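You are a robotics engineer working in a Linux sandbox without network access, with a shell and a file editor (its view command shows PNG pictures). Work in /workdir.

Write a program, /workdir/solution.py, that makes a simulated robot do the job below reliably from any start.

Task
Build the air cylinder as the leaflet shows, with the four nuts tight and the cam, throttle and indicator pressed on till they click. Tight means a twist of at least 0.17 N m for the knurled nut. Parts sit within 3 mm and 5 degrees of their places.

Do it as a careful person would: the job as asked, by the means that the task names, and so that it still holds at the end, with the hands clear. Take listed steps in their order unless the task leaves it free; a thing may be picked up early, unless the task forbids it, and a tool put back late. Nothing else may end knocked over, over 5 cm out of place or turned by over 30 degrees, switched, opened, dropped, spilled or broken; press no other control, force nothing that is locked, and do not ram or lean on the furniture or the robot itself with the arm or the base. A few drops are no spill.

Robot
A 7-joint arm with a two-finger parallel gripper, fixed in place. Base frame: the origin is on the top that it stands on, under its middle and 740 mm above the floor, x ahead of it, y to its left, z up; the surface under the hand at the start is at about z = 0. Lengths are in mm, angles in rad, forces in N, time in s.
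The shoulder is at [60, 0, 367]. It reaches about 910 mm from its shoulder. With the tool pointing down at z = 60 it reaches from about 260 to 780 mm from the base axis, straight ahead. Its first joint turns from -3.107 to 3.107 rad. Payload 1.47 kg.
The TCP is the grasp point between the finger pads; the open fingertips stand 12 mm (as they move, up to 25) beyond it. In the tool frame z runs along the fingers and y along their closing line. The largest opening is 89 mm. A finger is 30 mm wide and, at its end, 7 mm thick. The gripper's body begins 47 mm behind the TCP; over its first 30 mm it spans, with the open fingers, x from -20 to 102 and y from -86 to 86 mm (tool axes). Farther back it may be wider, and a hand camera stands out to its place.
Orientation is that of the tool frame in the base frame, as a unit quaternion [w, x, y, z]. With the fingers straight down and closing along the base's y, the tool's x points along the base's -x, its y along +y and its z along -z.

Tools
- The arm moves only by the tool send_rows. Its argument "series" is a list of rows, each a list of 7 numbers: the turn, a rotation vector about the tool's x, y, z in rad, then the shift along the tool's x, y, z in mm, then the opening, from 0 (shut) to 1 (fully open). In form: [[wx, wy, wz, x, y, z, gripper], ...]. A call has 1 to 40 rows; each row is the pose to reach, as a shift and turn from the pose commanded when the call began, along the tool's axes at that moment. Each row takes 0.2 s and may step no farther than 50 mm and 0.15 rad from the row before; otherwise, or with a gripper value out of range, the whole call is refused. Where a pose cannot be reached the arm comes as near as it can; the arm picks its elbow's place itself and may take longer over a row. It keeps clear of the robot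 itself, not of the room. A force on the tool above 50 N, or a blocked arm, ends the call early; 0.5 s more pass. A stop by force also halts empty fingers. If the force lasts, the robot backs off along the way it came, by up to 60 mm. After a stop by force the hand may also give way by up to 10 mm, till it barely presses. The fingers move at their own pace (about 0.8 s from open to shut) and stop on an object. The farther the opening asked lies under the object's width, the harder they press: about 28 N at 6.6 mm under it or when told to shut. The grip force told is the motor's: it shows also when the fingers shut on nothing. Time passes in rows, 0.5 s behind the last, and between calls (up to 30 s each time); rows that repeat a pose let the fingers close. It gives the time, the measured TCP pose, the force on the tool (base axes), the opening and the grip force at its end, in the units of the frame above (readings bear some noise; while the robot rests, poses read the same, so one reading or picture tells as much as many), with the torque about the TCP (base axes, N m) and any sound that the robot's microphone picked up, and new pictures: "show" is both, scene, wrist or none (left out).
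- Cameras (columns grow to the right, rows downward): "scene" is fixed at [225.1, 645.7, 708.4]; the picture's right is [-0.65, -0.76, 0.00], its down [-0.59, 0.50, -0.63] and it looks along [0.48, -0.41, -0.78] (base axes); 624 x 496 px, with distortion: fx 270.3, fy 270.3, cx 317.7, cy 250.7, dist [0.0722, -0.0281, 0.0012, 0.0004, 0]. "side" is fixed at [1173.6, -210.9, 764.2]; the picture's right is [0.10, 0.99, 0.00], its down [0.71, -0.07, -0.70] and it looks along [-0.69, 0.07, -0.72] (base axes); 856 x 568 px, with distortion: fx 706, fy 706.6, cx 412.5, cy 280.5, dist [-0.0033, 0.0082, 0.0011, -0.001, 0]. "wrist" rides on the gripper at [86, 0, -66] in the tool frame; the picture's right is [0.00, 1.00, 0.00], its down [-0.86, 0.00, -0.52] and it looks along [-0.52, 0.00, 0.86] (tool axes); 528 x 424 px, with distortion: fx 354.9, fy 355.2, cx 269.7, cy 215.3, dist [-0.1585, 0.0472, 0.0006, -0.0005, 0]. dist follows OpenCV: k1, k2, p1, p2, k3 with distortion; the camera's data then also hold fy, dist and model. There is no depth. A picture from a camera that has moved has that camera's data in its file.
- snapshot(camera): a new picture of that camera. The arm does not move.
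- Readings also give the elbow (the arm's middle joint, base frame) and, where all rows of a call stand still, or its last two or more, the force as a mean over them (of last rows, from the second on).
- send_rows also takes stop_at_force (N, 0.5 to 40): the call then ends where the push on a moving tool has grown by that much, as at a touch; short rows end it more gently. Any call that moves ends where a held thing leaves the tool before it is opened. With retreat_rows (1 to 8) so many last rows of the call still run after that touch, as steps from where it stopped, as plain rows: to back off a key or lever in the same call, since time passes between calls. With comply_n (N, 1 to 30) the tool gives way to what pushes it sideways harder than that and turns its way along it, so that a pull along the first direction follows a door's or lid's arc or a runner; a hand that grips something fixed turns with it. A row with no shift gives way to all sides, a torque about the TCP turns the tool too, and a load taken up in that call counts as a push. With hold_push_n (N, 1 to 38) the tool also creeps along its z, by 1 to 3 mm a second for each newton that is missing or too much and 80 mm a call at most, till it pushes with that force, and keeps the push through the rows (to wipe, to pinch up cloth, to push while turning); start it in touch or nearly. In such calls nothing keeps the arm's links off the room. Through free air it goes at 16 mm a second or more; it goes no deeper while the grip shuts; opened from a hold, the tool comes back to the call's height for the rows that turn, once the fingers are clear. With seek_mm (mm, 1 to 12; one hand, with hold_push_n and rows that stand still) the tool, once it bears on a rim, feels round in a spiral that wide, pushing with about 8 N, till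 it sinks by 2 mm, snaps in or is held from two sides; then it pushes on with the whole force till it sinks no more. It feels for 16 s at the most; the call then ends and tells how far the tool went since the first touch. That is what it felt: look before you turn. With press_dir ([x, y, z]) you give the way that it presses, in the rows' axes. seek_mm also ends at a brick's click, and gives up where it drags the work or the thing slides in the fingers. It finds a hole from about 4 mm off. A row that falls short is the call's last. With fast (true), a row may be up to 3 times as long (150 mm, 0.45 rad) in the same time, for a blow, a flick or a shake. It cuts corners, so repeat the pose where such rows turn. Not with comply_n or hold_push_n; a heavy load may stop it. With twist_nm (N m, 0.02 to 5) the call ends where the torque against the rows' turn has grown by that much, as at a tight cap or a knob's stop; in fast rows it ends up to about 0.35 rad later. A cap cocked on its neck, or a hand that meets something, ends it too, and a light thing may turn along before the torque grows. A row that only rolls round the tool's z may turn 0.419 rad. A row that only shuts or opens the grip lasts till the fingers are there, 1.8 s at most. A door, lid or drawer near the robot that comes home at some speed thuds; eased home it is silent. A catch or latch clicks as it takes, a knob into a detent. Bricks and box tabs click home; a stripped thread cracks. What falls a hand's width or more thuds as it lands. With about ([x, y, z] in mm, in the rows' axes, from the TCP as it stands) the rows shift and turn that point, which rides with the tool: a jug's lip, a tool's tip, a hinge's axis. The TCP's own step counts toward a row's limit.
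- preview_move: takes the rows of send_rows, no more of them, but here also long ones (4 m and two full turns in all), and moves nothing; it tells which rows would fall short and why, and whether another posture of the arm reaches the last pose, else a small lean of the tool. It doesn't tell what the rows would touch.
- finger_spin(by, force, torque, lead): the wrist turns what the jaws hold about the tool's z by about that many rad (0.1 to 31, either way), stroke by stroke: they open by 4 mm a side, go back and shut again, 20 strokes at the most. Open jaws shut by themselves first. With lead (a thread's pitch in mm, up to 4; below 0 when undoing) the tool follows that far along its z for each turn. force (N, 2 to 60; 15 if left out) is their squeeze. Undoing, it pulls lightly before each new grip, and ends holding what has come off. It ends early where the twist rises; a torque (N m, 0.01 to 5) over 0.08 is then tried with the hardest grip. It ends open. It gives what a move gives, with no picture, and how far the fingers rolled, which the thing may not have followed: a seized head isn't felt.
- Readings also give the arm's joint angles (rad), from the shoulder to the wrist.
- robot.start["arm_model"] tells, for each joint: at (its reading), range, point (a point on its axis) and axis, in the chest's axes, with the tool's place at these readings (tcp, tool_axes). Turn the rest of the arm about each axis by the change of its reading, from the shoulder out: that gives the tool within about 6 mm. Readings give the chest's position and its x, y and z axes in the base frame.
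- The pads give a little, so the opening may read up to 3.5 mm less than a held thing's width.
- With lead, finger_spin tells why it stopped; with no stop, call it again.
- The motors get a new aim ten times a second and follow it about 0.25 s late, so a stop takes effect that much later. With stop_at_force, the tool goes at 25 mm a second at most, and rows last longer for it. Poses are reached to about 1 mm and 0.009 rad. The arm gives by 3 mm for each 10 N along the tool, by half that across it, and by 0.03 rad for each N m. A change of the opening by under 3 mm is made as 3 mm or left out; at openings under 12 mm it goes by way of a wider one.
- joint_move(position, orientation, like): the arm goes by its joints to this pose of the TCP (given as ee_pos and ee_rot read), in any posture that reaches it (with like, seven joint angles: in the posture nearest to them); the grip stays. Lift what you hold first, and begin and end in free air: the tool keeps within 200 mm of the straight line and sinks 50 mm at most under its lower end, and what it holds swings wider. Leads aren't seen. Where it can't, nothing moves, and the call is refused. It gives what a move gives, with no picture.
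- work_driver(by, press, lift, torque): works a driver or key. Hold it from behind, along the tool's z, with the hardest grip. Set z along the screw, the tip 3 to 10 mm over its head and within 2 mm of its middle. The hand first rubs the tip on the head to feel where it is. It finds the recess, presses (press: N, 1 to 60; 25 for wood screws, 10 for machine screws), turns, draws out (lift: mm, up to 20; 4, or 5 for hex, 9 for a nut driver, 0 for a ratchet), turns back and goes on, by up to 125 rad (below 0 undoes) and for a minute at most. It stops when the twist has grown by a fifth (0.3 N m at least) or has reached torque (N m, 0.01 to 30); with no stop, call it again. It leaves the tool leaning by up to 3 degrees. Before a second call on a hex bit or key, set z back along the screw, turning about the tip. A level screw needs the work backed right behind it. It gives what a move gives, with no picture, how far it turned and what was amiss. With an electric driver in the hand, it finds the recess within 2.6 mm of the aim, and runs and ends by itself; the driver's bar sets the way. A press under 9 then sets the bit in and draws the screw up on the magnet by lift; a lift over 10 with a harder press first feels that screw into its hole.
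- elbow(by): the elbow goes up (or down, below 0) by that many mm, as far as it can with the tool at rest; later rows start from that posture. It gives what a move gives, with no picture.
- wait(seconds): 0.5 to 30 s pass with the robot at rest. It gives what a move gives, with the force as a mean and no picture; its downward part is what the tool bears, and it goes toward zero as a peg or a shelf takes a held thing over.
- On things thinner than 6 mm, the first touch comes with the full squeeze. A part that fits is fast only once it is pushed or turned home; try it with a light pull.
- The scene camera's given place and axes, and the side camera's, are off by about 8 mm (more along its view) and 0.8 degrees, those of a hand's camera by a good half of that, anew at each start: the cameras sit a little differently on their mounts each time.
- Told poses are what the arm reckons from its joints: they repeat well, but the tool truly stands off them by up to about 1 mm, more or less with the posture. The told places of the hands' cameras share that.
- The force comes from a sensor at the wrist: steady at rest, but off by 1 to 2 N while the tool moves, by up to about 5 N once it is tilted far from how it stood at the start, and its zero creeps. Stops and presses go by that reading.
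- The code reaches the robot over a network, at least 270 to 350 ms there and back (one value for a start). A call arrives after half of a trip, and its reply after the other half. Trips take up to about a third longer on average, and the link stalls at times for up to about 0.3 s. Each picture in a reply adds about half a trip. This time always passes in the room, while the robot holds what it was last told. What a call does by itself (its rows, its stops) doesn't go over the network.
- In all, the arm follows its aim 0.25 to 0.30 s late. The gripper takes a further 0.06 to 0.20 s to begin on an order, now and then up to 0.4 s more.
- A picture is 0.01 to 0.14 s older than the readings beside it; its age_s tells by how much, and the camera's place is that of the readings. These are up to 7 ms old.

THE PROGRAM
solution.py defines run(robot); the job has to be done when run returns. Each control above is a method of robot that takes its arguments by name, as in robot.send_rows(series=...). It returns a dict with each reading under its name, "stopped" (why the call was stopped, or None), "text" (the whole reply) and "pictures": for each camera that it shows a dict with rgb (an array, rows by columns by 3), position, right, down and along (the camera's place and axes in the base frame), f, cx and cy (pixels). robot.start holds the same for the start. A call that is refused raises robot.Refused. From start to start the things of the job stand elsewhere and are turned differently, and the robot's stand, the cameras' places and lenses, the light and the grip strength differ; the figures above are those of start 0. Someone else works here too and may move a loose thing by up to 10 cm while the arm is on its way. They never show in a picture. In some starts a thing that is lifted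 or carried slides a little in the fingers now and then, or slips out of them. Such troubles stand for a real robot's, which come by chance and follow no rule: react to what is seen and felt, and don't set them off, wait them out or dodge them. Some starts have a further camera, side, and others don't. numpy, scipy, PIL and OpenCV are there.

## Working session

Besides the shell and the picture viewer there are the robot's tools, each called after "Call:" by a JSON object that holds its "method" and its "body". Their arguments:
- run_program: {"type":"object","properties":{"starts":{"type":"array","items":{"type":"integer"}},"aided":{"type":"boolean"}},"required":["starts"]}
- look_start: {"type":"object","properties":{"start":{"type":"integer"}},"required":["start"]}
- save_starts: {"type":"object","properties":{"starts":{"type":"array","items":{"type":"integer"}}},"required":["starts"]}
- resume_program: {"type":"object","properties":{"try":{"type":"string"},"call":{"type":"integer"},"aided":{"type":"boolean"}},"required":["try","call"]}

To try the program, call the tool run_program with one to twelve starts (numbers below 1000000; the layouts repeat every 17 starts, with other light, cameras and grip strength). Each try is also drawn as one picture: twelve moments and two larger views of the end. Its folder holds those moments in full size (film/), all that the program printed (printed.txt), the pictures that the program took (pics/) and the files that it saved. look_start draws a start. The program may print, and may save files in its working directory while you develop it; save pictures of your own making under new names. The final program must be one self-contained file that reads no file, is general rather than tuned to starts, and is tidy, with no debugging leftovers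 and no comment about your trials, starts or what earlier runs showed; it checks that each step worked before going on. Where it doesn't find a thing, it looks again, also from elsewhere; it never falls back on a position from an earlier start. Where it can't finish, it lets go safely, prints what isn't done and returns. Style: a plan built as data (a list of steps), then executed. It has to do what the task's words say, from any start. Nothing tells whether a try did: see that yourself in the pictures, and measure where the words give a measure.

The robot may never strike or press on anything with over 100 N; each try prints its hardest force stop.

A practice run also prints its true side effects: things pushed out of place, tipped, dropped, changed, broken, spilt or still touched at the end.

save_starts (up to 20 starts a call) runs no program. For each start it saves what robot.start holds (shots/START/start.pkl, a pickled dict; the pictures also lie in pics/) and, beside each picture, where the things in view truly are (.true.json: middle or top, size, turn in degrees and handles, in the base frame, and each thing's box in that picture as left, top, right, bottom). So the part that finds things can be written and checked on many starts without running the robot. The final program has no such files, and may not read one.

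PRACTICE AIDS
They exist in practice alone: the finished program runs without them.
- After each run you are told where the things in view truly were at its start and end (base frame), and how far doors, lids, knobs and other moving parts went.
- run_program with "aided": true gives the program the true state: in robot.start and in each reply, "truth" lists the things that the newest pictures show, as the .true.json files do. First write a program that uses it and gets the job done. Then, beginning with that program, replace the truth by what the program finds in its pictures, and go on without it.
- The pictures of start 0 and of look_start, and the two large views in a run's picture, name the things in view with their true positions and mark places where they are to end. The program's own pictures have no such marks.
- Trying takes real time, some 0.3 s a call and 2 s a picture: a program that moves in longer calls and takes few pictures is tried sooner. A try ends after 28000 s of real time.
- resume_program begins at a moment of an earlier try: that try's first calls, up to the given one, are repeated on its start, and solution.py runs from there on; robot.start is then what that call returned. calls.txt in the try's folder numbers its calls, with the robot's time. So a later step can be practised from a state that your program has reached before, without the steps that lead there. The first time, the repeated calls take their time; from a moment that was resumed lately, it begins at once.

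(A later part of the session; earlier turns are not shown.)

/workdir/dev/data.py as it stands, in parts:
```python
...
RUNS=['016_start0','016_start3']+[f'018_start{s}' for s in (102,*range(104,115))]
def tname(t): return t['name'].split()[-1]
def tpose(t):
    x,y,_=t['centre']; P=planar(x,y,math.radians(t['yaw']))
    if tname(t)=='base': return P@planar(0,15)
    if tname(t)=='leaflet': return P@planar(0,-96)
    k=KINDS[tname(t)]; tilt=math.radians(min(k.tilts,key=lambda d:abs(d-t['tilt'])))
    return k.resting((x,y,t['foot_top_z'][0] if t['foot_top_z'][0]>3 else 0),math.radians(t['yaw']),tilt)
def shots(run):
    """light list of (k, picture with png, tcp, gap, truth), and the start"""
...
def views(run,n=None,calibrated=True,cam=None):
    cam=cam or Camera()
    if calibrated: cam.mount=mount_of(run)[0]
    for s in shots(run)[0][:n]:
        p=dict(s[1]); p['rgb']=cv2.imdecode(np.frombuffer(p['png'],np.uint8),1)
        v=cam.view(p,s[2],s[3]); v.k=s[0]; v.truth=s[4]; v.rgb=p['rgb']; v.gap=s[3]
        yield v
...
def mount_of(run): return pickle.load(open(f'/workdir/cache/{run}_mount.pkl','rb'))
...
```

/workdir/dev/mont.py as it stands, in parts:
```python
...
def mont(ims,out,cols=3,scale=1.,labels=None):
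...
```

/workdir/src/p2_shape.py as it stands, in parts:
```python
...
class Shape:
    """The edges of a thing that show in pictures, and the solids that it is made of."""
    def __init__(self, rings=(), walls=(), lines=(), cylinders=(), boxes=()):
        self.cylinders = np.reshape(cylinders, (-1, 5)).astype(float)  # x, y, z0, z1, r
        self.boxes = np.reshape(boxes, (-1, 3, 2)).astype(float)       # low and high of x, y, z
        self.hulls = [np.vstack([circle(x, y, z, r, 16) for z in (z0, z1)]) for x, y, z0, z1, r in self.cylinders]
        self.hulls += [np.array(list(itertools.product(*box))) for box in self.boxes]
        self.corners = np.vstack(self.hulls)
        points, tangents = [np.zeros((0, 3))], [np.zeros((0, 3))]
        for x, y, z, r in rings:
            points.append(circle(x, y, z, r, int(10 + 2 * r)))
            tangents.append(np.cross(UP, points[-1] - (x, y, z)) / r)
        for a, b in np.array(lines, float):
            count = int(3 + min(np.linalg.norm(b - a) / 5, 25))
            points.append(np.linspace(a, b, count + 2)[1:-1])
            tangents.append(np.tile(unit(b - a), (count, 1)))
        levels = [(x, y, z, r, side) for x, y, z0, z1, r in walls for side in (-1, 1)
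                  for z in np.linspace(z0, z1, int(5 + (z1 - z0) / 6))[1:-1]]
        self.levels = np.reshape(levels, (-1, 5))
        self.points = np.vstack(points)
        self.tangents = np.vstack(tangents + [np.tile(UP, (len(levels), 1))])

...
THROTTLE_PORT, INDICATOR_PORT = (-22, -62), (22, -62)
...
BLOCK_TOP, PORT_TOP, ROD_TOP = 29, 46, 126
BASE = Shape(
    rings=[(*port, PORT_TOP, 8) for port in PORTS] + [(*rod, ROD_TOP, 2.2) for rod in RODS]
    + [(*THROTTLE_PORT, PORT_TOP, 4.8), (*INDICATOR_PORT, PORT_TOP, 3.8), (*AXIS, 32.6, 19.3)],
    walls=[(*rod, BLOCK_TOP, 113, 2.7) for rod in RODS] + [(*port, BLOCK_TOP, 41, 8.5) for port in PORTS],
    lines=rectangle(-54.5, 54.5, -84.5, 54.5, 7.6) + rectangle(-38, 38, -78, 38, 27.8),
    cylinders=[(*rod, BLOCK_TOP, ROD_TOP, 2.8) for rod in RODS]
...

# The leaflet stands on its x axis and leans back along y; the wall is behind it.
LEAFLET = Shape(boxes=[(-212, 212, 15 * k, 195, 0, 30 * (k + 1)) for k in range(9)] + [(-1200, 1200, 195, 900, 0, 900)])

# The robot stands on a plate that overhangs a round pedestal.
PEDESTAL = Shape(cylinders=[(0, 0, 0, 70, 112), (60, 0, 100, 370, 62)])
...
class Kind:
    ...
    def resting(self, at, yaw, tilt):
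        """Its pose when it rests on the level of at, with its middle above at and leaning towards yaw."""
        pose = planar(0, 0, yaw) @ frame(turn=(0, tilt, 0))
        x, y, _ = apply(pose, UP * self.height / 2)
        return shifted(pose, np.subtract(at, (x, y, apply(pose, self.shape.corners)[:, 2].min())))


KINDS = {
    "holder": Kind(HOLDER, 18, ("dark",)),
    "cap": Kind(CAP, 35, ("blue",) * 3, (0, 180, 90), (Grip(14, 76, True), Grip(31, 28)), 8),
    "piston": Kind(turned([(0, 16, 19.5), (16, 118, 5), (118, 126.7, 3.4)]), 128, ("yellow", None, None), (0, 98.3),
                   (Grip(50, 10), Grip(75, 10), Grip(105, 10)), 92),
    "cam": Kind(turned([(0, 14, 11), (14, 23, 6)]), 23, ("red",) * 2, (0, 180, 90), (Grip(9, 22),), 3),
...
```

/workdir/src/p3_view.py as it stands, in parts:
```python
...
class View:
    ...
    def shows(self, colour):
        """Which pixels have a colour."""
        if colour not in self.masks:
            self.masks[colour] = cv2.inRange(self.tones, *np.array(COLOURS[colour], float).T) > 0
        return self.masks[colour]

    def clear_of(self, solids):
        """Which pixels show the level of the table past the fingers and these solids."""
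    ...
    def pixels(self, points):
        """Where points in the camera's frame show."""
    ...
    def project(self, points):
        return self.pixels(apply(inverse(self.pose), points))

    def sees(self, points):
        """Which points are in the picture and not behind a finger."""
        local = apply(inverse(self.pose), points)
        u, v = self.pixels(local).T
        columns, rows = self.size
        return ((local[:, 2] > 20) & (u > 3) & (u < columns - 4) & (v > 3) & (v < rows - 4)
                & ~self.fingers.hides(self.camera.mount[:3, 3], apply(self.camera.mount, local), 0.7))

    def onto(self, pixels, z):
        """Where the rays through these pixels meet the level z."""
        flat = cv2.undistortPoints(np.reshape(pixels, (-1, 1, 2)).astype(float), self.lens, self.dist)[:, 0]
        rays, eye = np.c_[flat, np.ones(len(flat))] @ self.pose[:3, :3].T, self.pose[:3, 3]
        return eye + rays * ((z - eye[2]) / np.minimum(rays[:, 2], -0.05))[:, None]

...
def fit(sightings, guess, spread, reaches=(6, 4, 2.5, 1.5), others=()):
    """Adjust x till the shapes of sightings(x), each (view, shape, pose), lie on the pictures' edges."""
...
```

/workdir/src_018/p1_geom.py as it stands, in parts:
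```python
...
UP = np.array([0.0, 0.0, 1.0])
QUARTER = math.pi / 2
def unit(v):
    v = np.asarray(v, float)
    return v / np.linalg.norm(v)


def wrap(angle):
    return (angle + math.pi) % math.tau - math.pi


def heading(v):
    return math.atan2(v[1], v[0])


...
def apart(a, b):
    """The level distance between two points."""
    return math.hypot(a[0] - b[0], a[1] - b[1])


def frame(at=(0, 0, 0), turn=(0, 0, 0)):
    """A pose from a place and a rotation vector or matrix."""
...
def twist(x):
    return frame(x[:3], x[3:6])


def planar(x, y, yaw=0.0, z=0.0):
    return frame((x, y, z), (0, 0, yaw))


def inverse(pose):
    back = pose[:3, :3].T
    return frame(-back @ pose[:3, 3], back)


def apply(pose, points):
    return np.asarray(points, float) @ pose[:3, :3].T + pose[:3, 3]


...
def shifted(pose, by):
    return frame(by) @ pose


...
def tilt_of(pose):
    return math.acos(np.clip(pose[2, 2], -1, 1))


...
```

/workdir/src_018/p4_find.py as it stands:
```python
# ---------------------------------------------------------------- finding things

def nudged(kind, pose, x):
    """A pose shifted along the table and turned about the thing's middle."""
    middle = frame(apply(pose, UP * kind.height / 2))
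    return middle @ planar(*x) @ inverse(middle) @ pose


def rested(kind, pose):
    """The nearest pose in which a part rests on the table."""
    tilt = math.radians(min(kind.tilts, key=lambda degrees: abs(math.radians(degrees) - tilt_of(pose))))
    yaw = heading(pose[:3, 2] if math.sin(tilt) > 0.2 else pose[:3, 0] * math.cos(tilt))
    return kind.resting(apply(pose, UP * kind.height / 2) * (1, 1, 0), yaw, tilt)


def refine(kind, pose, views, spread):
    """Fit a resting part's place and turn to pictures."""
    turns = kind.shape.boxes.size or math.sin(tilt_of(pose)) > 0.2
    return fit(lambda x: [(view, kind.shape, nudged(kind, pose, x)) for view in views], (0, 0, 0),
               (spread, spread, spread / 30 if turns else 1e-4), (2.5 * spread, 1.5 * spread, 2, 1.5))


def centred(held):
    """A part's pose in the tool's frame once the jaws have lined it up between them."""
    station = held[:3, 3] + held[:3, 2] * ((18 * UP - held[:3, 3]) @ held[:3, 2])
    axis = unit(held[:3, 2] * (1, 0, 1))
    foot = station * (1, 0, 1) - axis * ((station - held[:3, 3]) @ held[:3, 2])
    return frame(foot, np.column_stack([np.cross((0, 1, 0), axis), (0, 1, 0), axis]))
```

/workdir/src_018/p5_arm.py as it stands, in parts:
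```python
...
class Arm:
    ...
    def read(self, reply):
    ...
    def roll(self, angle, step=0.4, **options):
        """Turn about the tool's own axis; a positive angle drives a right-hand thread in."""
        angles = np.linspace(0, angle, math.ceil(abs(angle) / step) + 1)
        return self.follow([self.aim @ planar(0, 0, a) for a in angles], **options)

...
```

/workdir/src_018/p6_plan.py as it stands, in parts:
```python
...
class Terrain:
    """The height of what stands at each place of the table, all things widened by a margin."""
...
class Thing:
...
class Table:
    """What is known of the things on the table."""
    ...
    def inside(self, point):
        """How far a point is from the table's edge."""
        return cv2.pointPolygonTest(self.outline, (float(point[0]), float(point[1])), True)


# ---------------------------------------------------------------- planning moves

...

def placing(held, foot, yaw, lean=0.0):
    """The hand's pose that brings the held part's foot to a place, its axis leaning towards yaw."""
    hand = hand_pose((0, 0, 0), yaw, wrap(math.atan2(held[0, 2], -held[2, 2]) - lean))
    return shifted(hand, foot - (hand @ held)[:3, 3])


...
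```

```bash
cd /workdir && python - <<'E'
p='/workdir/src/p6_plan.py'; s=open(p).read()
table=s[:s.index('# ---------------------------------------------------------------- planning moves')]
open(p,'w').write(s[len(table):])
old=open('/workdir/src/p4_find.py').read()
centred=old[old.index('def centred'):]
s=open(p).read().replace('def placing(held',centred+'def placing(held'); open(p,'w').write(s)
new=table+'''# ---------------------------------------------------------------- finding things

SURE = 0.5              # the overlap from which a thing counts as seen


def nudged(kind, pose, x):
    """A pose shifted along the table and turned about the thing's middle."""
    middle = frame(apply(pose, UP * kind.height / 2))
    return middle @ planar(*x) @ inverse(middle) @ pose


def rested(kind, pose):
    """The nearest pose in which a part rests on the table."""
    tilt = math.radians(min(kind.tilts, key=lambda degrees: abs(math.radians(degrees) - tilt_of(pose))))
    yaw = heading(pose[:3, 2] if math.sin(tilt) > 0.2 else pose[:3, 0] * math.cos(tilt))
    return kind.resting(apply(pose, UP * kind.height / 2) * (1, 1, 0), yaw, tilt)


def refine(kind, pose, views, spread):
    """Fit a resting part's place and turn to pictures; gives the pose and how well the edges match."""
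    turns = kind.shape.boxes.size or math.sin(tilt_of(pose)) > 0.2
    found = fit(lambda x: [(view, kind.shape, nudged(kind, pose, x)) for view in views], (0, 0, 0),
                (spread, spread, spread / 20 if turns else 1e-4), (2.5 * spread, 1.5 * spread, 2, 1.5))
    return nudged(kind, pose, found.x), found.match


def closed(mask, radius):
    size = 2 * math.ceil(radius) + 1
    return cv2.morphologyEx(mask.view(np.uint8), cv2.MORPH_CLOSE, cv2.getStructuringElement(cv2.MORPH_ELLIPSE, (size, size)))


def patches(view, mask, z, least, most):
    """The middles, in pixels, of a mask's patches that measure from least to most across at the level z."""
    joined = closed(mask, min(2 * view.scale(view.onto(view.lens[:2, 2], z)[0]), 6))
    for outline in cv2.findContours(joined, cv2.RETR_LIST, cv2.CHAIN_APPROX_SIMPLE)[0]:
        sums = cv2.moments(cv2.convexHull(outline))
        if sums["m00"] > 12 and cv2.contourArea(outline, True) < 0:
            middle = np.array([sums["m10"], sums["m01"]]) / sums["m00"]
            if least < 2 * cv2.minEnclosingCircle(outline)[1] / view.scale(view.onto(middle, z)[0]) < most:
                yield middle


def overlap(view, clear, kind, pose):
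    """How well a thing at a pose covers the patch of its colours, from 0 to 1; None if it is mostly hidden."""
    local = inverse(view.pose) @ pose
    hulls = [apply(local, hull) for hull in kind.shape.hulls]
    if min(hull[:, 2].min() for hull in hulls) < 25:
        return None
    drawn, scale = [view.pixels(hull) for hull in hulls], view.scale(pose[:3, 3])
    low, high = np.rint(np.vstack(drawn).min(0) - 6 * scale), np.vstack(drawn).max(0) + 6 * scale
    if (high < 0).any() or (low > view.size).any():
        return None
    solids = np.full((high - low).astype(int)[::-1], -1, np.int16)
    for k in np.argsort([-np.linalg.norm(hull.mean(0)) for hull in hulls]):
        cv2.fillConvexPoly(solids, cv2.convexHull(np.rint(8 * (drawn[k] - low)).astype(np.int32)), int(k), shift=3)

    def window(mask):
        return cv2.warpAffine(mask.view(np.uint8), np.c_[np.eye(2), -low], solids.shape[::-1], flags=cv2.INTER_NEAREST) > 0

    counted, painted = window(clear), np.array([*kind.colours, ""], str)[solids]
    if counted[painted == kind.colours[0]].mean() < 0.55:
        return None
    shares = []
    for colour in dict.fromkeys(filter(None, kind.colours)):
        own, shown = painted == colour, closed(window(view.shows(colour)), min(2 * scale, 6)) > 0
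        judged = counted & (own | (solids < 0))
        if (own & counted).sum() > 5:
            shares.append((own & shown & judged).sum() / ((own | shown) & judged).sum())
    return float(np.average(shares, weights=(2, 1)[:len(shares)])) if shares else None


def guesses(view, clear, kind, level):
    """For each patch of a kind's colour, the resting poses that cover it best."""
    first = kind.shape.hulls[0]
    across = np.linalg.norm(first - first.mean(0), axis=1).max() * 2
    for pixel in patches(view, view.shows(kind.colours[0]) & clear, level + 10, 0.45 * across, 1.6 * across + 12):
        for tilt in np.radians(kind.tilts):
            rated = []
            for yaw in np.arange(24) * math.tau / 24 if kind.shape.boxes.size or math.sin(tilt) > 0.2 else [0.0]:
                pose = kind.resting(UP * level, yaw, tilt)
                middle = apply(pose, np.mean([hull.mean(0) for hull in kind.shape.hulls[:1]], axis=0))
                pose = shifted(pose, view.onto(pixel, middle[2])[0] - middle)
                rated.append((overlap(view, clear, kind, pose) or 0, yaw, pose))
            best = max(rated, key=lambda one: one[0])
            reverse = [one for one in rated if math.sin(tilt) > 0.2 and abs(wrap(one[1] - best[1])) > 2.6]
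            for share, _, pose in [best, *sorted(reverse, key=lambda one: one[0])[-1:]]:
                if share > 0.3:
                    yield pose


def find(name, views, solids, fits, levels=(0,)):
    """The things of a kind that show past these solids, the surest first; fits tells where one can be."""
    kind, clears, found = KINDS[name], [view.clear_of(solids) for view in views], []
    for view, clear in zip(views, clears):
        for pose in itertools.chain(*(guesses(view, clear, kind, level) for level in levels)):
            if not fits(Thing(name, pose)):
                continue
            pose, match = refine(kind, pose, [view], 2.0)
            shares = [overlap(other, mask, kind, pose) for other, mask in zip(views, clears)]
            shares = [share for share in shares if share is not None]
            usual = abs(tilt_of(pose) - math.radians(kind.tilts[0])) < 0.1
            if shares and np.mean(shares) > SURE:
                found.append((np.mean(shares) + 0.5 * match + 0.08 * usual, Thing(name, pose), np.mean(shares), match, len(shares)))
    things = []
    for merit, thing, *rest in sorted(found, key=lambda one: -one[0]):
        if all(apart(thing.middle, other.middle) > 18 + kind.height / 2 * (name == "piston") for other in things):
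            things.append(thing); thing.info = (merit, *rest)
    return things


def bases_in(view, near=None):
    """The poses of the base that go with a pair of blue ports, or lie about near, with their fits; best first."""
    tops = [view.onto(pixel, PORT_TOP)[0] for pixel in patches(view, view.shows("blue"), PORT_TOP, 9, 26)]
    poses = [] if near is None else [near @ planar(x, y) for x in (-5, 0, 5) for y in (-5, 0, 5)]
    for a, b in itertools.permutations(tops, 2):
        if abs(apart(a, b) - 44) < 6:
            poses.append(planar(*a[:2], heading(b - a)) @ planar(*np.negative(THROTTLE_PORT)))
    fits = [fit(lambda x: [(view, BASE, pose @ twist(x))], np.zeros(6), (5, 5, 4, 0.01, 0.01, 0.05), (8, 5, 3, 2))
            for pose in poses]
    return sorted(((found.match, pose @ twist(found.x)) for found, pose in zip(fits, poses) if found.count > 150),
                  key=lambda one: -one[0])


CELL = 5                # of the plan of the table


def from_above(views, colour):
    """For each cell of the table's plan, the share of the views that show a colour there."""
    columns, rows = (np.arange(0, count, CELL) for count in Terrain.SIZE[::-1])
    cells = np.dstack([*np.meshgrid(columns, rows), np.zeros((len(rows), len(columns)))]).reshape(-1, 3)
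    cells[:, :2] += Terrain.CORNER
    votes, voters = np.zeros((2, len(cells)), np.float32)
    for view in views:
        seen = view.sees(cells)
        u, v = view.project(cells[seen]).T.astype(int)
        votes[seen] += view.shows(colour)[v, u]
        voters += seen
    return (votes / np.maximum(voters, 1)).reshape(len(rows), -1)


def find_outline(views):
    """The corners of the green table, or None."""
    green = cv2.morphologyEx((from_above(views, "table") > 0.6).view(np.uint8), cv2.MORPH_OPEN, np.ones((7, 7), np.uint8))
    pieces = cv2.findContours(green, cv2.RETR_EXTERNAL, cv2.CHAIN_APPROX_SIMPLE)[0]
    if not pieces:
        return None
    return (cv2.boxPoints(cv2.minAreaRect(max(pieces, key=cv2.contourArea))) * CELL + Terrain.CORNER).astype(np.float32)


def find_leaflet(views, outline):
    """The leaflet's pose, from its foot: a long white edge within the table, with green before and beside it."""
    within = cv2.fillConvexPoly(np.zeros(np.array(Terrain.SIZE) // CELL, np.uint8),
                                np.rint((outline - Terrain.CORNER) / CELL).astype(np.int32), 1)
    plan = cv2.erode(within, np.ones((9, 9), np.uint8)) * (from_above(views, "white") - from_above(views, "table"))
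    grid = np.dstack([*np.meshgrid(*[np.arange(-260, 261, CELL)] * 2), np.zeros((105, 105))])
    best = []
    for yaw in np.radians(np.arange(0, 360, 2)):
        x, y, _ = (grid @ planar(0, 0, yaw)[:3, :3]).transpose(2, 0, 1)
        sheet = (abs(x) < 210) & (y > 0) & (y < 40)
        around = (abs(x) < 245) & (y > -30) & (y < 20) & ~sheet
        _, merit, _, cell = cv2.minMaxLoc(cv2.filter2D(plan, -1, sheet / sheet.sum() - around / around.sum()))
        best.append((merit, *(np.multiply(cell, CELL) + Terrain.CORNER), yaw))
    merit, *place = max(best)
    note("leaflet", merit)
    return planar(*place) if merit > 0.9 else None


'''
open('/workdir/src/p4_find.py','w').write(new)
p='/workdir/src/p3_view.py'; s=open(p).read()
s=s.replace('''    def sees(self, points):''','''    def scale(self, point):
        """Pixels to the millimetre at a point."""
        return self.lens[0, 0] / np.linalg.norm(point - self.pose[:3, 3])

    def sees(self, points):''')
s=s.replace('''        return ((local[:, 2] > 20) & (u > 3)''','''        return ((local[:, 2] > np.maximum(20, 0.75 * np.hypot(*local[:, :2].T))) & (u > 3)''')
open(p,'w').write(s)
E
cat > dev/t2.py <<'E'
exec(open('/workdir/dev/data.py').read())
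ims=[]
def note(*a): global last; last=a
for run in RUNS:
    V=list(views(run,7,False)); t0=time.time()
    T={tname(t):t for s in shots(run)[0][:12] for t in s[4]}
    o=find_outline(V); t1=time.time(); L=find_leaflet(V,o); t2=time.time()
    B=sorted([b for v in V for b in bases_in(v)],key=lambda e:-e[0]); t3=time.time()
    d=inverse(tpose(T['leaflet']))@L; tb=tpose(T['base'])
    print(run,'leaf',round(last[1],2),d[:2,3],round(math.degrees(heading(d[:3,0])),1),'table',np.linalg.norm(np.diff(o[:3],axis=0),axis=1).round(),'base',[(round(m,2),round(apart(p[:3,3],tb[:3,3])),round(math.degrees(wrap(heading(p[:3,0])-heading(tb[:3,0]))))) for m,p in B[:6]],f'{t1-t0:.1f} {t2-t1:.1f} {t3-t2:.1f}')
    im=np.dstack([from_above(V,'white'),from_above(V,'table'),from_above(V,'dark')]); im=(im*200).astype(np.uint8)
    P=lambda p:np.rint((np.array(p)[:,:2]-Terrain.CORNER)/CELL).astype(np.int32)
    cv2.polylines(im,[P(o)],True,(255,255,0)); cv2.polylines(im,[P(apply(L,[(-210,0,0),(210,0,0),(210,193,0),(-210,193,0)]))],True,(255,255,255))
    ims.append(im)
mont(ims,'v/m.png',5,1,[r[-3:] for r in RUNS])
E
python dev/t2.py
```

```text
016_start0 leaf 1.54 [-8.83 -2.96] -1.0 table [1188.  689.] base [(0.77, 6, 0), (0.77, 9, 0), (0.74, 7, 0), (0.32, 127, -180), (0.3, 121, -179), (0.28, 121, 179)] 3.2 7.8 0.4
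016_start3 leaf 1.6 [-6.04 -3.82] 0.0 table [1181.  682.] base [(0.8, 2, 0), (0.8, 3, 1), (0.75, 1, 1), (0.72, 4, 1), (0.3, 129, -179), (0.3, 126, -180)] 3.2 7.9 0.3
018_start102 leaf 1.52 [-0.64  2.77] 1.0 table [1212.  706.] base [(0.81, 6, 0), (0.79, 5, 0), (0.77, 9, 0), (0.36, 123, -179), (0.32, 129, -180), (0.31, 131, -180)] 3.5 8.1 0.4
018_start104 leaf 1.56 [-2.95 -0.85] -2.0 table [1198.  692.] base [(0.78, 11, 0), (0.75, 7, 0), (0.73, 11, 0), (0.26, 121, 180), (0.25, 116, -179), (0.24, 117, 180)] 3.3 8.2 0.2
018_start105 leaf 1.57 [-13.11  -3.95] 0.0 table [1188.  689.] base [(0.8, 3, 0), (0.76, 6, 0), (0.74, 4, 1), (0.74, 6, 0), (0.31, 129, -178), (0.3, 127, -180)] 3.1 6.8 0.2
018_start106 leaf 1.53 [-12.34   1.34] -0.0 table [1185.  705.] base [(0.84, 11, 0), (0.76, 8, 0), (0.73, 8, 0), (0.71, 6, 0), (0.3, 118, -179), (0.28, 125, -180)] 3.0 6.7 0.3
018_start107 leaf 1.57 [-7.01 13.5 ] 0.0 table [1245.  726.] base [(0.8, 4, 0), (0.79, 10, 0), (0.78, 8, 0), (0.75, 10, -1), (0.59, 120, 179), (0.36, 135, 179)] 3.5 7.1 0.2
018_start108 leaf 1.52 [ 2.32 -0.06] 1.0 table [1195.  690.] base [(0.79, 5, 1), (0.78, 5, 0), (0.77, 7, 0), (0.75, 6, 0), (0.34, 117, -179), (0.3, 119, -179)] 2.8 7.1 0.3
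018_start109 leaf 1.75 [ -4.37 -10.8 ] 0.0 table [1166.  679.] base [(0.71, 3, 0), (0.7, 3, 0), (0.67, 3, 0), (0.56, 9, -1), (0.3, 126, 180), (0.23, 124, 180)] 3.0 6.5 0.4
018_start110 leaf 1.52 [-7.76 -0.69] -0.0 table [690. 975.] base [(0.73, 5, 0), (0.67, 5, -1), (0.22, 122, 178), (0.22, 122, 178)] 3.1 7.5 0.2
018_start111 leaf 1.59 [-18.19   5.21] -1.0 table [1237.  714.] base [(0.75, 6, 0), (0.75, 3, 0), (0.35, 124, -180), (0.2, 129, 179)] 3.1 7.9 0.2
018_start112 leaf 1.6 [ -9.19 -10.77] 1.0 table [1181.  688.] base [(0.76, 14, 0), (0.71, 13, 0), (0.69, 10, 0), (0.46, 129, 180), (0.27, 118, -179), (0.25, 114, -179)] 2.9 7.8 0.3
018_start113 leaf 1.45 [-26.27  -3.47] 1.0 table [ 691. 1196.] base [(0.79, 9, 0), (0.77, 10, 0), (0.77, 9, 0), (0.77, 7, 0), (0.26, 122, 180), (0.24, 117, 180)] 3.0 6.8 0.3
018_start114 leaf 1.66 [-3.46 -4.6 ] -1.0 table [1181.  686.] base [(0.79, 2, -1), (0.79, 3, 0), (0.77, 5, 0), (0.73, 2, 0), (0.39, 128, 180), (0.25, 127, 179)] 2.7 7.6 0.4
```

View /workdir/v/m.png

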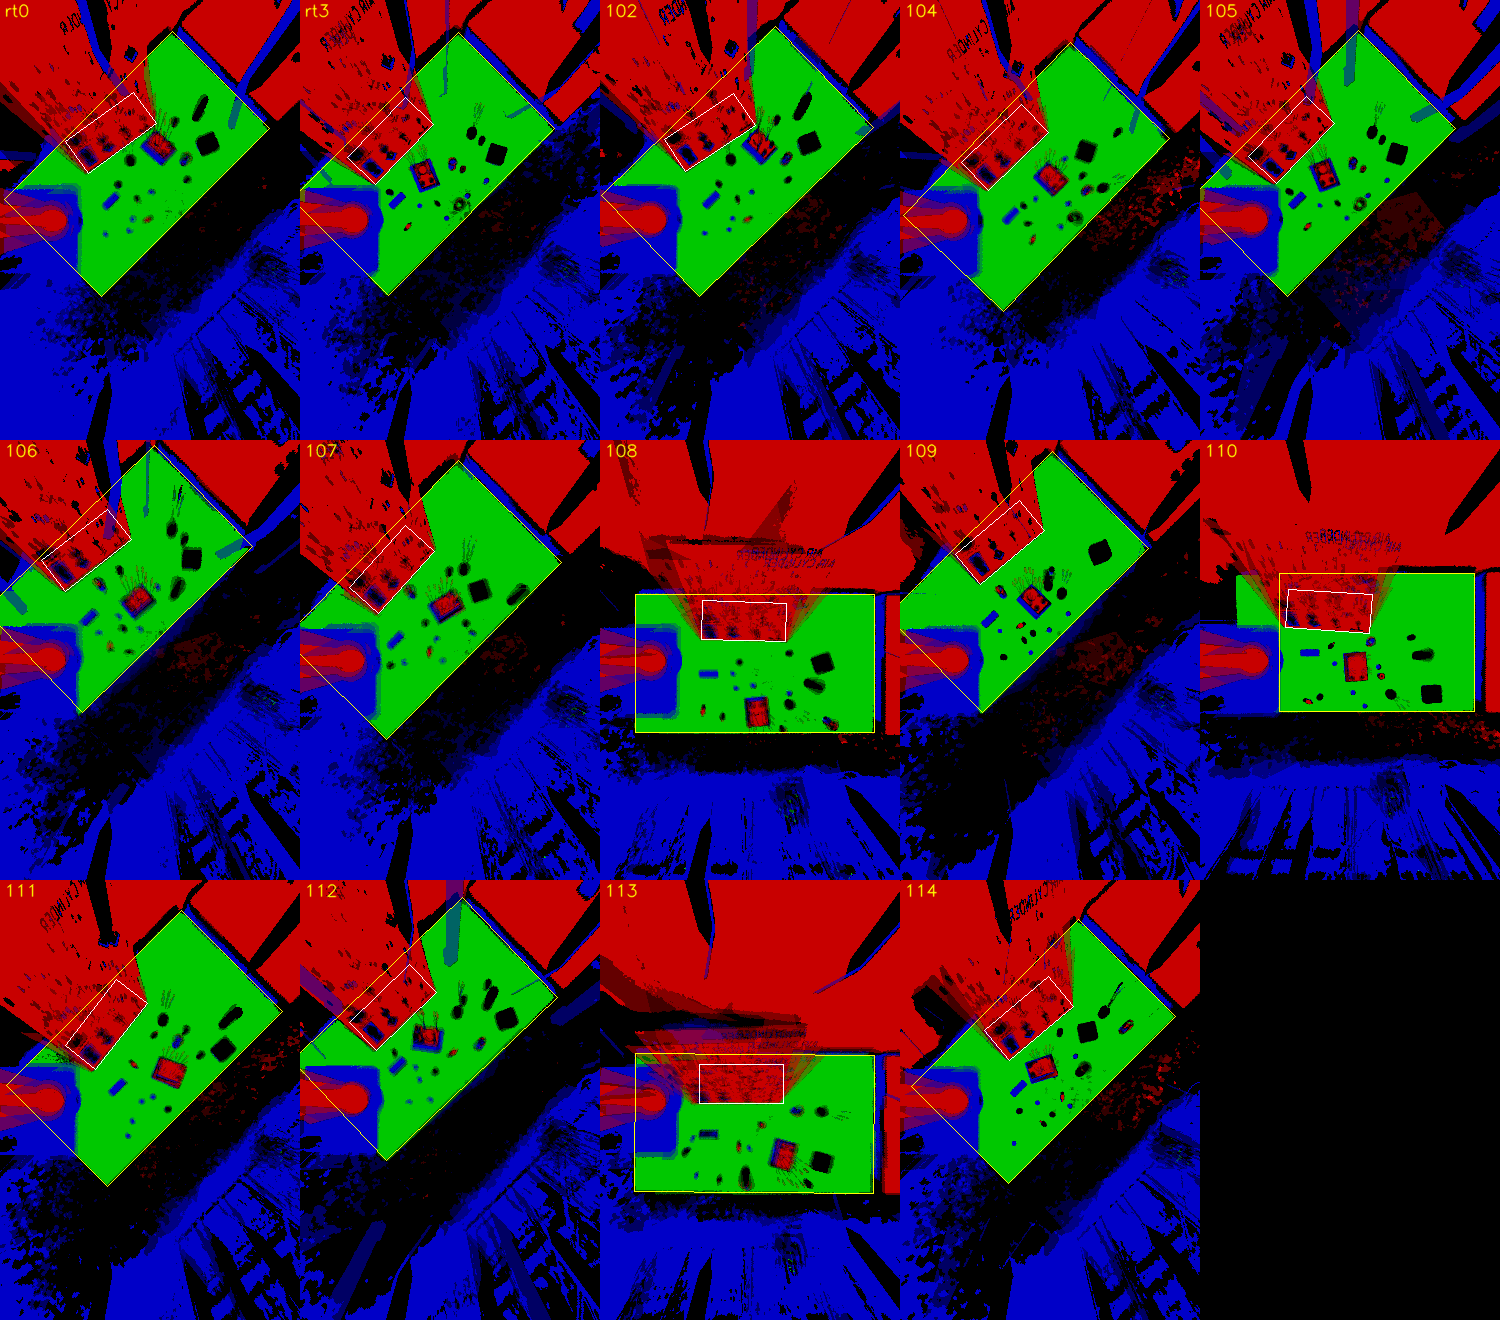

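```bash
cd /workdir && python - <<'E'
p='/workdir/src/p2_shape.py'; s=open(p).read()
old=s[s.index('# The leaflet stands on its x axis'):s.index('# The robot stands on a plate')]
new='''# The leaflet stands on its x axis and leans back along y, towards the wall.
LEAFLET = Shape(boxes=[(-212, 212, 15 * k, 195, 0, 30 * (k + 1)) for k in range(9)])
SHEET = Shape(lines=itertools.pairwise([(-210, 133, 265), (-210, 0, 1), (0, 0, 1), (210, 0, 1), (210, 133, 265), (-210, 133, 265)]),
              boxes=[(-200, 200, 140, 190, 0, 2)])
WALL = Shape(boxes=[(-1500, 1500, 0, 900, 0, 900)])

'''
s=s.replace(old,new).replace('for a, b in np.array(lines, float):','for a, b in np.array(list(lines), float):')
open(p,'w').write(s)
p='/workdir/src/p4_find.py'; s=open(p).read()
old=s[s.index('def from_above'):s.index('def find_outline')]
new='''def from_above(views, colour):
    """For each cell of the table's plan, the share of the views that show a colour there."""
    x, y = np.meshgrid(*(np.arange(0, count, CELL) + start for count, start in zip(Terrain.SIZE[::-1], Terrain.CORNER)))
    cells = np.c_[x.ravel(), y.ravel(), np.zeros(x.size)]
    votes, voters = np.zeros((2, *x.shape), np.float32)
    for view in views:
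        pixels = view.project(cells).reshape(*x.shape, 2).astype(np.float32)
        clear = view.clear_of([])
        votes += cv2.remap((clear & view.shows(colour)).view(np.uint8), pixels, None, cv2.INTER_NEAREST)
        voters += cv2.remap(clear.view(np.uint8), pixels, None, cv2.INTER_NEAREST)
    return votes / np.maximum(voters, 1)


'''
s=s.replace(old,new)
s=s.replace('np.arange(0, 360, 2)','np.arange(0, 360, 4)')
s=s.replace('''    note("leaflet", merit)
    return planar(*place) if merit > 0.9 else None
''','''    rough = planar(*place)
    found = max((fit(lambda x: [(view, SHEET, rough @ planar(*x)) for view in views], (along, 0, 0), (15, 8, 0.04), (10, 6, 3, 2))
                 for along in (-20, 0, 20)), key=lambda one: one.match)
    note("leaflet", merit, found)
    return rough @ planar(*found.x) if merit > 0.9 else None


def wall_behind(leaflet, outline):
    """The pose of the wall, which runs along the table's edge behind the leaflet."""
    middle = outline.mean(0)
    edges = [(a + b) / 2 - middle for a, b in zip(outline, np.roll(outline, 1, axis=0))]
    back = max(edges, key=lambda edge: unit(edge) @ leaflet[:2, 1])
    return planar(*(middle + back), heading(back) - QUARTER)
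''')
open(p,'w').write(s)
p='/workdir/src/p3_view.py'; s=open(p).read()
s=s.replace('''        return ((local[:, 2] > np.maximum(20, 0.75 * np.hypot(*local[:, :2].T))) & (u > 3)''','''        return ((local[:, 2] > 20) & (u > 3)''')
open(p,'w').write(s)
E
cat > dev/t3.py <<'E'
exec(open('/workdir/dev/data.py').read())
def note(*a): global last; last=a
for run in sys.argv[1:] or RUNS:
    V=list(views(run,7+mount_of(run)[2])); t0=time.time()
    T={tname(t)+(str(t['centre']) if tname(t)=='nut' else ''):t for s in shots(run)[0][:len(V)] for t in s[4]}
    tb=Table(); tb.base=mount_of(run)[1]
    tb.outline=find_outline(V[:7]); L=find_leaflet(V[:7],tb.outline); tb.fixtures+=[(LEAFLET,L),(WALL,wall_behind(L,tb.outline))]
    d=inverse(tpose(T['leaflet']))@L; t1=time.time(); out=[]
    for name in KINDS:
        F=find(name,V,tb.solids(),lambda th:tb.inside(th.middle)>0); n=4 if name=='nut' else 1
        tb.loose+=F[:n]; o=[]
        for th in F[:n+1]:
            t=min((t for t in T.values() if tname(t)==name),key=lambda t:apart(t['centre'],th.middle))
            e=apart(t['centre'],th.middle); a=math.degrees(wrap(heading(th.pose[:3,2])-math.radians(t['yaw']))) if t['tilt']>20 else math.degrees(tilt_of(th.pose))
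            o.append(f'{"!" if (e>4 or abs(a)>8)==(th in F[:n]) else ""}{th.info[1]:.2f}/{th.info[2]:.2f}/{th.info[3]}'+(f'(e{e:.0f} a{a:.0f})' if e>2.5 or abs(a)>4 else ''))
        out.append(f'{name[:4]} '+' '.join(o)+(' MISSING' if len(F)<n else ''))
    print(run[-3:],'leaf',d[:2,3].round(),round(last[2].match,2),f'{t1-t0:.1f}s {time.time()-t1:.1f}s |',' | '.join(out),flush=True)
E
python dev/t3.py
```

```text
rt0 leaf [1. 1.] 0.77 2.5s 31.9s | hold 0.78/0.99/5 0.60/0.43/5(e20 a0) | cap  MISSING | pist 0.82/0.78/9 | cam 0.79/0.82/4 | slee 0.55/0.96/7 | barr 0.90/0.78/3 0.77/0.52/4(e20 a90) | indi 0.66/0.73/6 | thro 0.75/0.85/8 0.55/0.22/1(e465 a-37) | bush 0.89/0.92/6 | spri 0.88/0.78/8 0.52/0.28/1(e846 a90) | nut 0.84/1.00/7 0.80/0.85/6 0.76/0.93/7 0.75/0.86/5 0.82/0.13/1(e259 a180)
rt3 leaf [1. 3.] 0.79 2.2s 33.5s | hold 0.72/0.99/9 0.53/0.26/6(e28 a0) | cap  MISSING | pist 0.76/0.95/5 | cam 0.82/0.80/8 | slee 0.54/0.97/3(e3 a0) | barr 0.68/0.91/6 | indi 0.78/0.80/8 | thro 0.80/0.73/6 | bush 0.79/0.94/7 | spri 0.88/0.82/8 | nut 0.83/0.96/8 0.74/0.95/7 0.66/0.99/5 0.63/0.96/7
102 leaf [0. 2.] 0.76 1.8s 26.8s | hold 0.78/0.99/5 | cap  MISSING | pist 0.84/0.78/9 | cam 0.82/0.85/5 | slee 0.56/0.99/6 | barr 0.90/0.64/2 0.75/0.55/2(e18 a90) | indi 0.66/0.79/6 | thro 0.77/0.88/8 | bush 0.83/0.97/7 | spri 0.84/0.86/8 0.56/0.14/1(e844 a90) | nut 0.80/0.89/6 0.73/0.98/8 0.77/0.88/5 0.73/0.89/5
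104 leaf [-1.  3.] 0.81 1.6s 29.1s | hold 0.72/0.92/6 | cap  MISSING | pist  MISSING | cam 0.85/0.86/8 | slee 0.58/1.00/8 | barr 0.75/0.92/5 | indi 0.73/0.77/7 | thro 0.78/0.76/6 0.64/0.42/2(e981 a-92) | bush 0.81/0.94/3(e3 a0) | spri 0.86/0.85/8 0.58/0.27/5(e342 a90) | nut 0.82/0.89/9 0.78/0.93/7 0.75/0.97/9 0.73/0.97/8 0.70/0.80/1(e564 a0)
105 leaf [0. 2.] 0.82 2.3s 30.7s | hold 0.65/0.99/9 | cap  MISSING | pist 0.71/0.86/4 | cam 0.81/0.82/8 | slee !0.51/0.88/4(e0 a90) | barr 0.62/0.94/6 | indi 0.73/0.82/8 | thro 0.79/0.78/6 | bush 0.56/0.95/7 | spri 0.89/0.75/8 | nut 0.79/0.97/8 0.73/0.91/7 0.61/0.97/7 0.60/0.97/5 0.56/0.34/1(e438 a0)
106 leaf [-1.  3.] 0.91 1.7s 28.2s | hold 0.69/0.98/6 | cap  MISSING | pist 0.66/0.84/3 | cam 0.85/0.86/10 | slee !0.56/0.91/3(e1 a90) | barr 0.90/0.81/7 0.53/0.04/8(e19 a0) | indi 0.72/0.84/6 | thro 0.78/0.76/6 | bush 0.90/0.87/7 | spri 0.88/0.72/4 | nut 0.77/0.93/9 0.73/0.97/7 0.74/0.86/5 0.64/0.96/8
107 leaf [1. 1.] 0.84 2.2s 30.6s | hold 0.75/0.98/4(e3 a0) | cap  MISSING | pist 0.77/0.87/6(e3 a0) | cam 0.74/0.85/9(e3 a0) | slee 0.64/0.99/7 | barr 0.90/0.79/3(e4 a0) | indi 0.67/0.72/5(e3 a-0) | thro 0.79/0.72/7 | bush 0.89/0.90/8 | spri 0.86/0.85/7 | nut 0.76/0.97/8 0.79/0.89/9(e3 a0) 0.72/0.94/7(e4 a0) 0.61/0.99/7
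108 leaf [-0. -0.] 0.49 2.1s 32.4s | hold 0.85/1.00/4 | cap  MISSING | pist  MISSING | cam 0.82/0.89/9 | slee  MISSING | barr 0.91/0.80/5 0.56/0.18/5(e22 a0) | indi 0.71/0.69/7 | thro 0.75/0.69/5 | bush 0.78/0.96/9 0.55/0.60/4(e367 a0) | spri 0.83/0.70/3 0.51/0.30/3(e641 a90) | nut 0.81/0.92/8 0.77/0.98/10 0.78/0.89/9 0.69/0.97/8
109 leaf [1. 2.] 0.91 2.2s 28.5s | hold 0.70/0.93/6 0.57/0.12/6(e19 a0) | cap  MISSING | pist 0.54/0.80/7 | cam 0.79/0.77/6 | slee 0.62/0.85/7 | barr 0.79/0.69/8 | indi 0.76/0.67/7 | thro 0.80/0.76/9 | bush 0.91/0.84/2 | spri 0.88/0.83/6 | nut 0.79/1.00/5 0.71/0.86/9 0.67/0.95/8 0.70/0.75/5 0.59/0.38/1(e527 a90)
110 leaf [-6.  8.] 0.48 1.7s 25.4s | hold !0.77/0.90/7(e10 a0) | cap  MISSING | pist  MISSING | cam !0.79/0.79/6(e8 a0) | slee !0.56/0.94/5(e11 a0) | barr !0.88/0.78/4(e11 a0) | indi !0.71/0.73/9(e6 a3) | thro !0.79/0.78/4(e10 a6) | bush !0.52/0.90/8(e4 a0) | spri !0.85/0.71/7(e7 a0) 0.53/0.12/5(e511 a0) | nut !0.81/0.93/9(e5 a0) 0.75/0.95/9(e4 a0) 0.69/0.97/8(e3 a0) !0.69/0.96/7(e7 a0) 0.53/0.46/2(e520 a47)
111 leaf [1. 2.] 0.8 2.1s 29.4s | hold 0.80/0.92/5 | cap  MISSING | pist 0.77/0.83/5 | cam 0.82/0.87/9 | slee 0.65/0.97/8 | barr 0.87/0.74/2 | indi 0.73/0.64/7 | thro 0.85/0.76/7 | bush 0.88/0.87/7 | spri 0.89/0.77/8 | nut 0.85/1.00/10 0.83/0.92/11 0.81/0.92/6 0.75/0.92/5
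112 leaf [1. 3.] 0.83 1.7s 25.2s | hold 0.74/0.90/8 0.55/0.29/9(e19 a0) | cap  MISSING | pist 0.72/0.76/4 | cam 0.78/0.82/7 | slee 0.58/0.84/4 | barr !0.88/0.81/2(e14 a90) 0.63/0.22/3(e21 a0) | indi 0.72/0.61/7 | thro 0.78/0.63/7 0.60/0.31/1(e603 a-118) | bush 0.86/0.85/3 | spri 0.84/0.61/5 0.62/0.01/2(e915 a0) | nut 0.74/0.86/6 0.76/0.83/6 0.71/0.90/8 0.68/0.72/5
113 leaf [13. -1.] 0.43 1.8s 21.0s | hold  MISSING | cap  MISSING | pist 0.70/0.83/5 | cam 0.71/0.85/4 | slee 0.54/0.97/5 | barr 0.89/0.97/5 0.62/0.31/5(e20 a90) | indi 0.64/0.73/4 | thro 0.77/0.75/4 0.52/0.28/2(e303 a12) | bush 0.61/0.91/6 | spri 0.89/0.75/5 0.67/0.30/4(e433 a90) | nut 0.72/0.96/7 0.68/0.89/1 0.64/0.93/4 0.57/0.97/3
114 leaf [1. 1.] 0.63 2.1s 27.0s | hold 0.80/1.00/8 | cap  MISSING | pist 0.68/0.87/2(e3 a0) | cam 0.81/0.78/6 | slee 0.65/1.00/6 | barr 0.89/0.94/6 0.53/0.32/5(e24 a90) | indi 0.71/0.77/5(e4 a-3) | thro 0.77/0.79/7(e4 a1) | bush 0.80/0.92/6(e3 a0) | spri 0.89/0.67/3(e3 a0) | nut 0.75/1.00/9 0.67/0.96/5(e4 a0) 0.65/0.97/7 0.64/0.97/5
```

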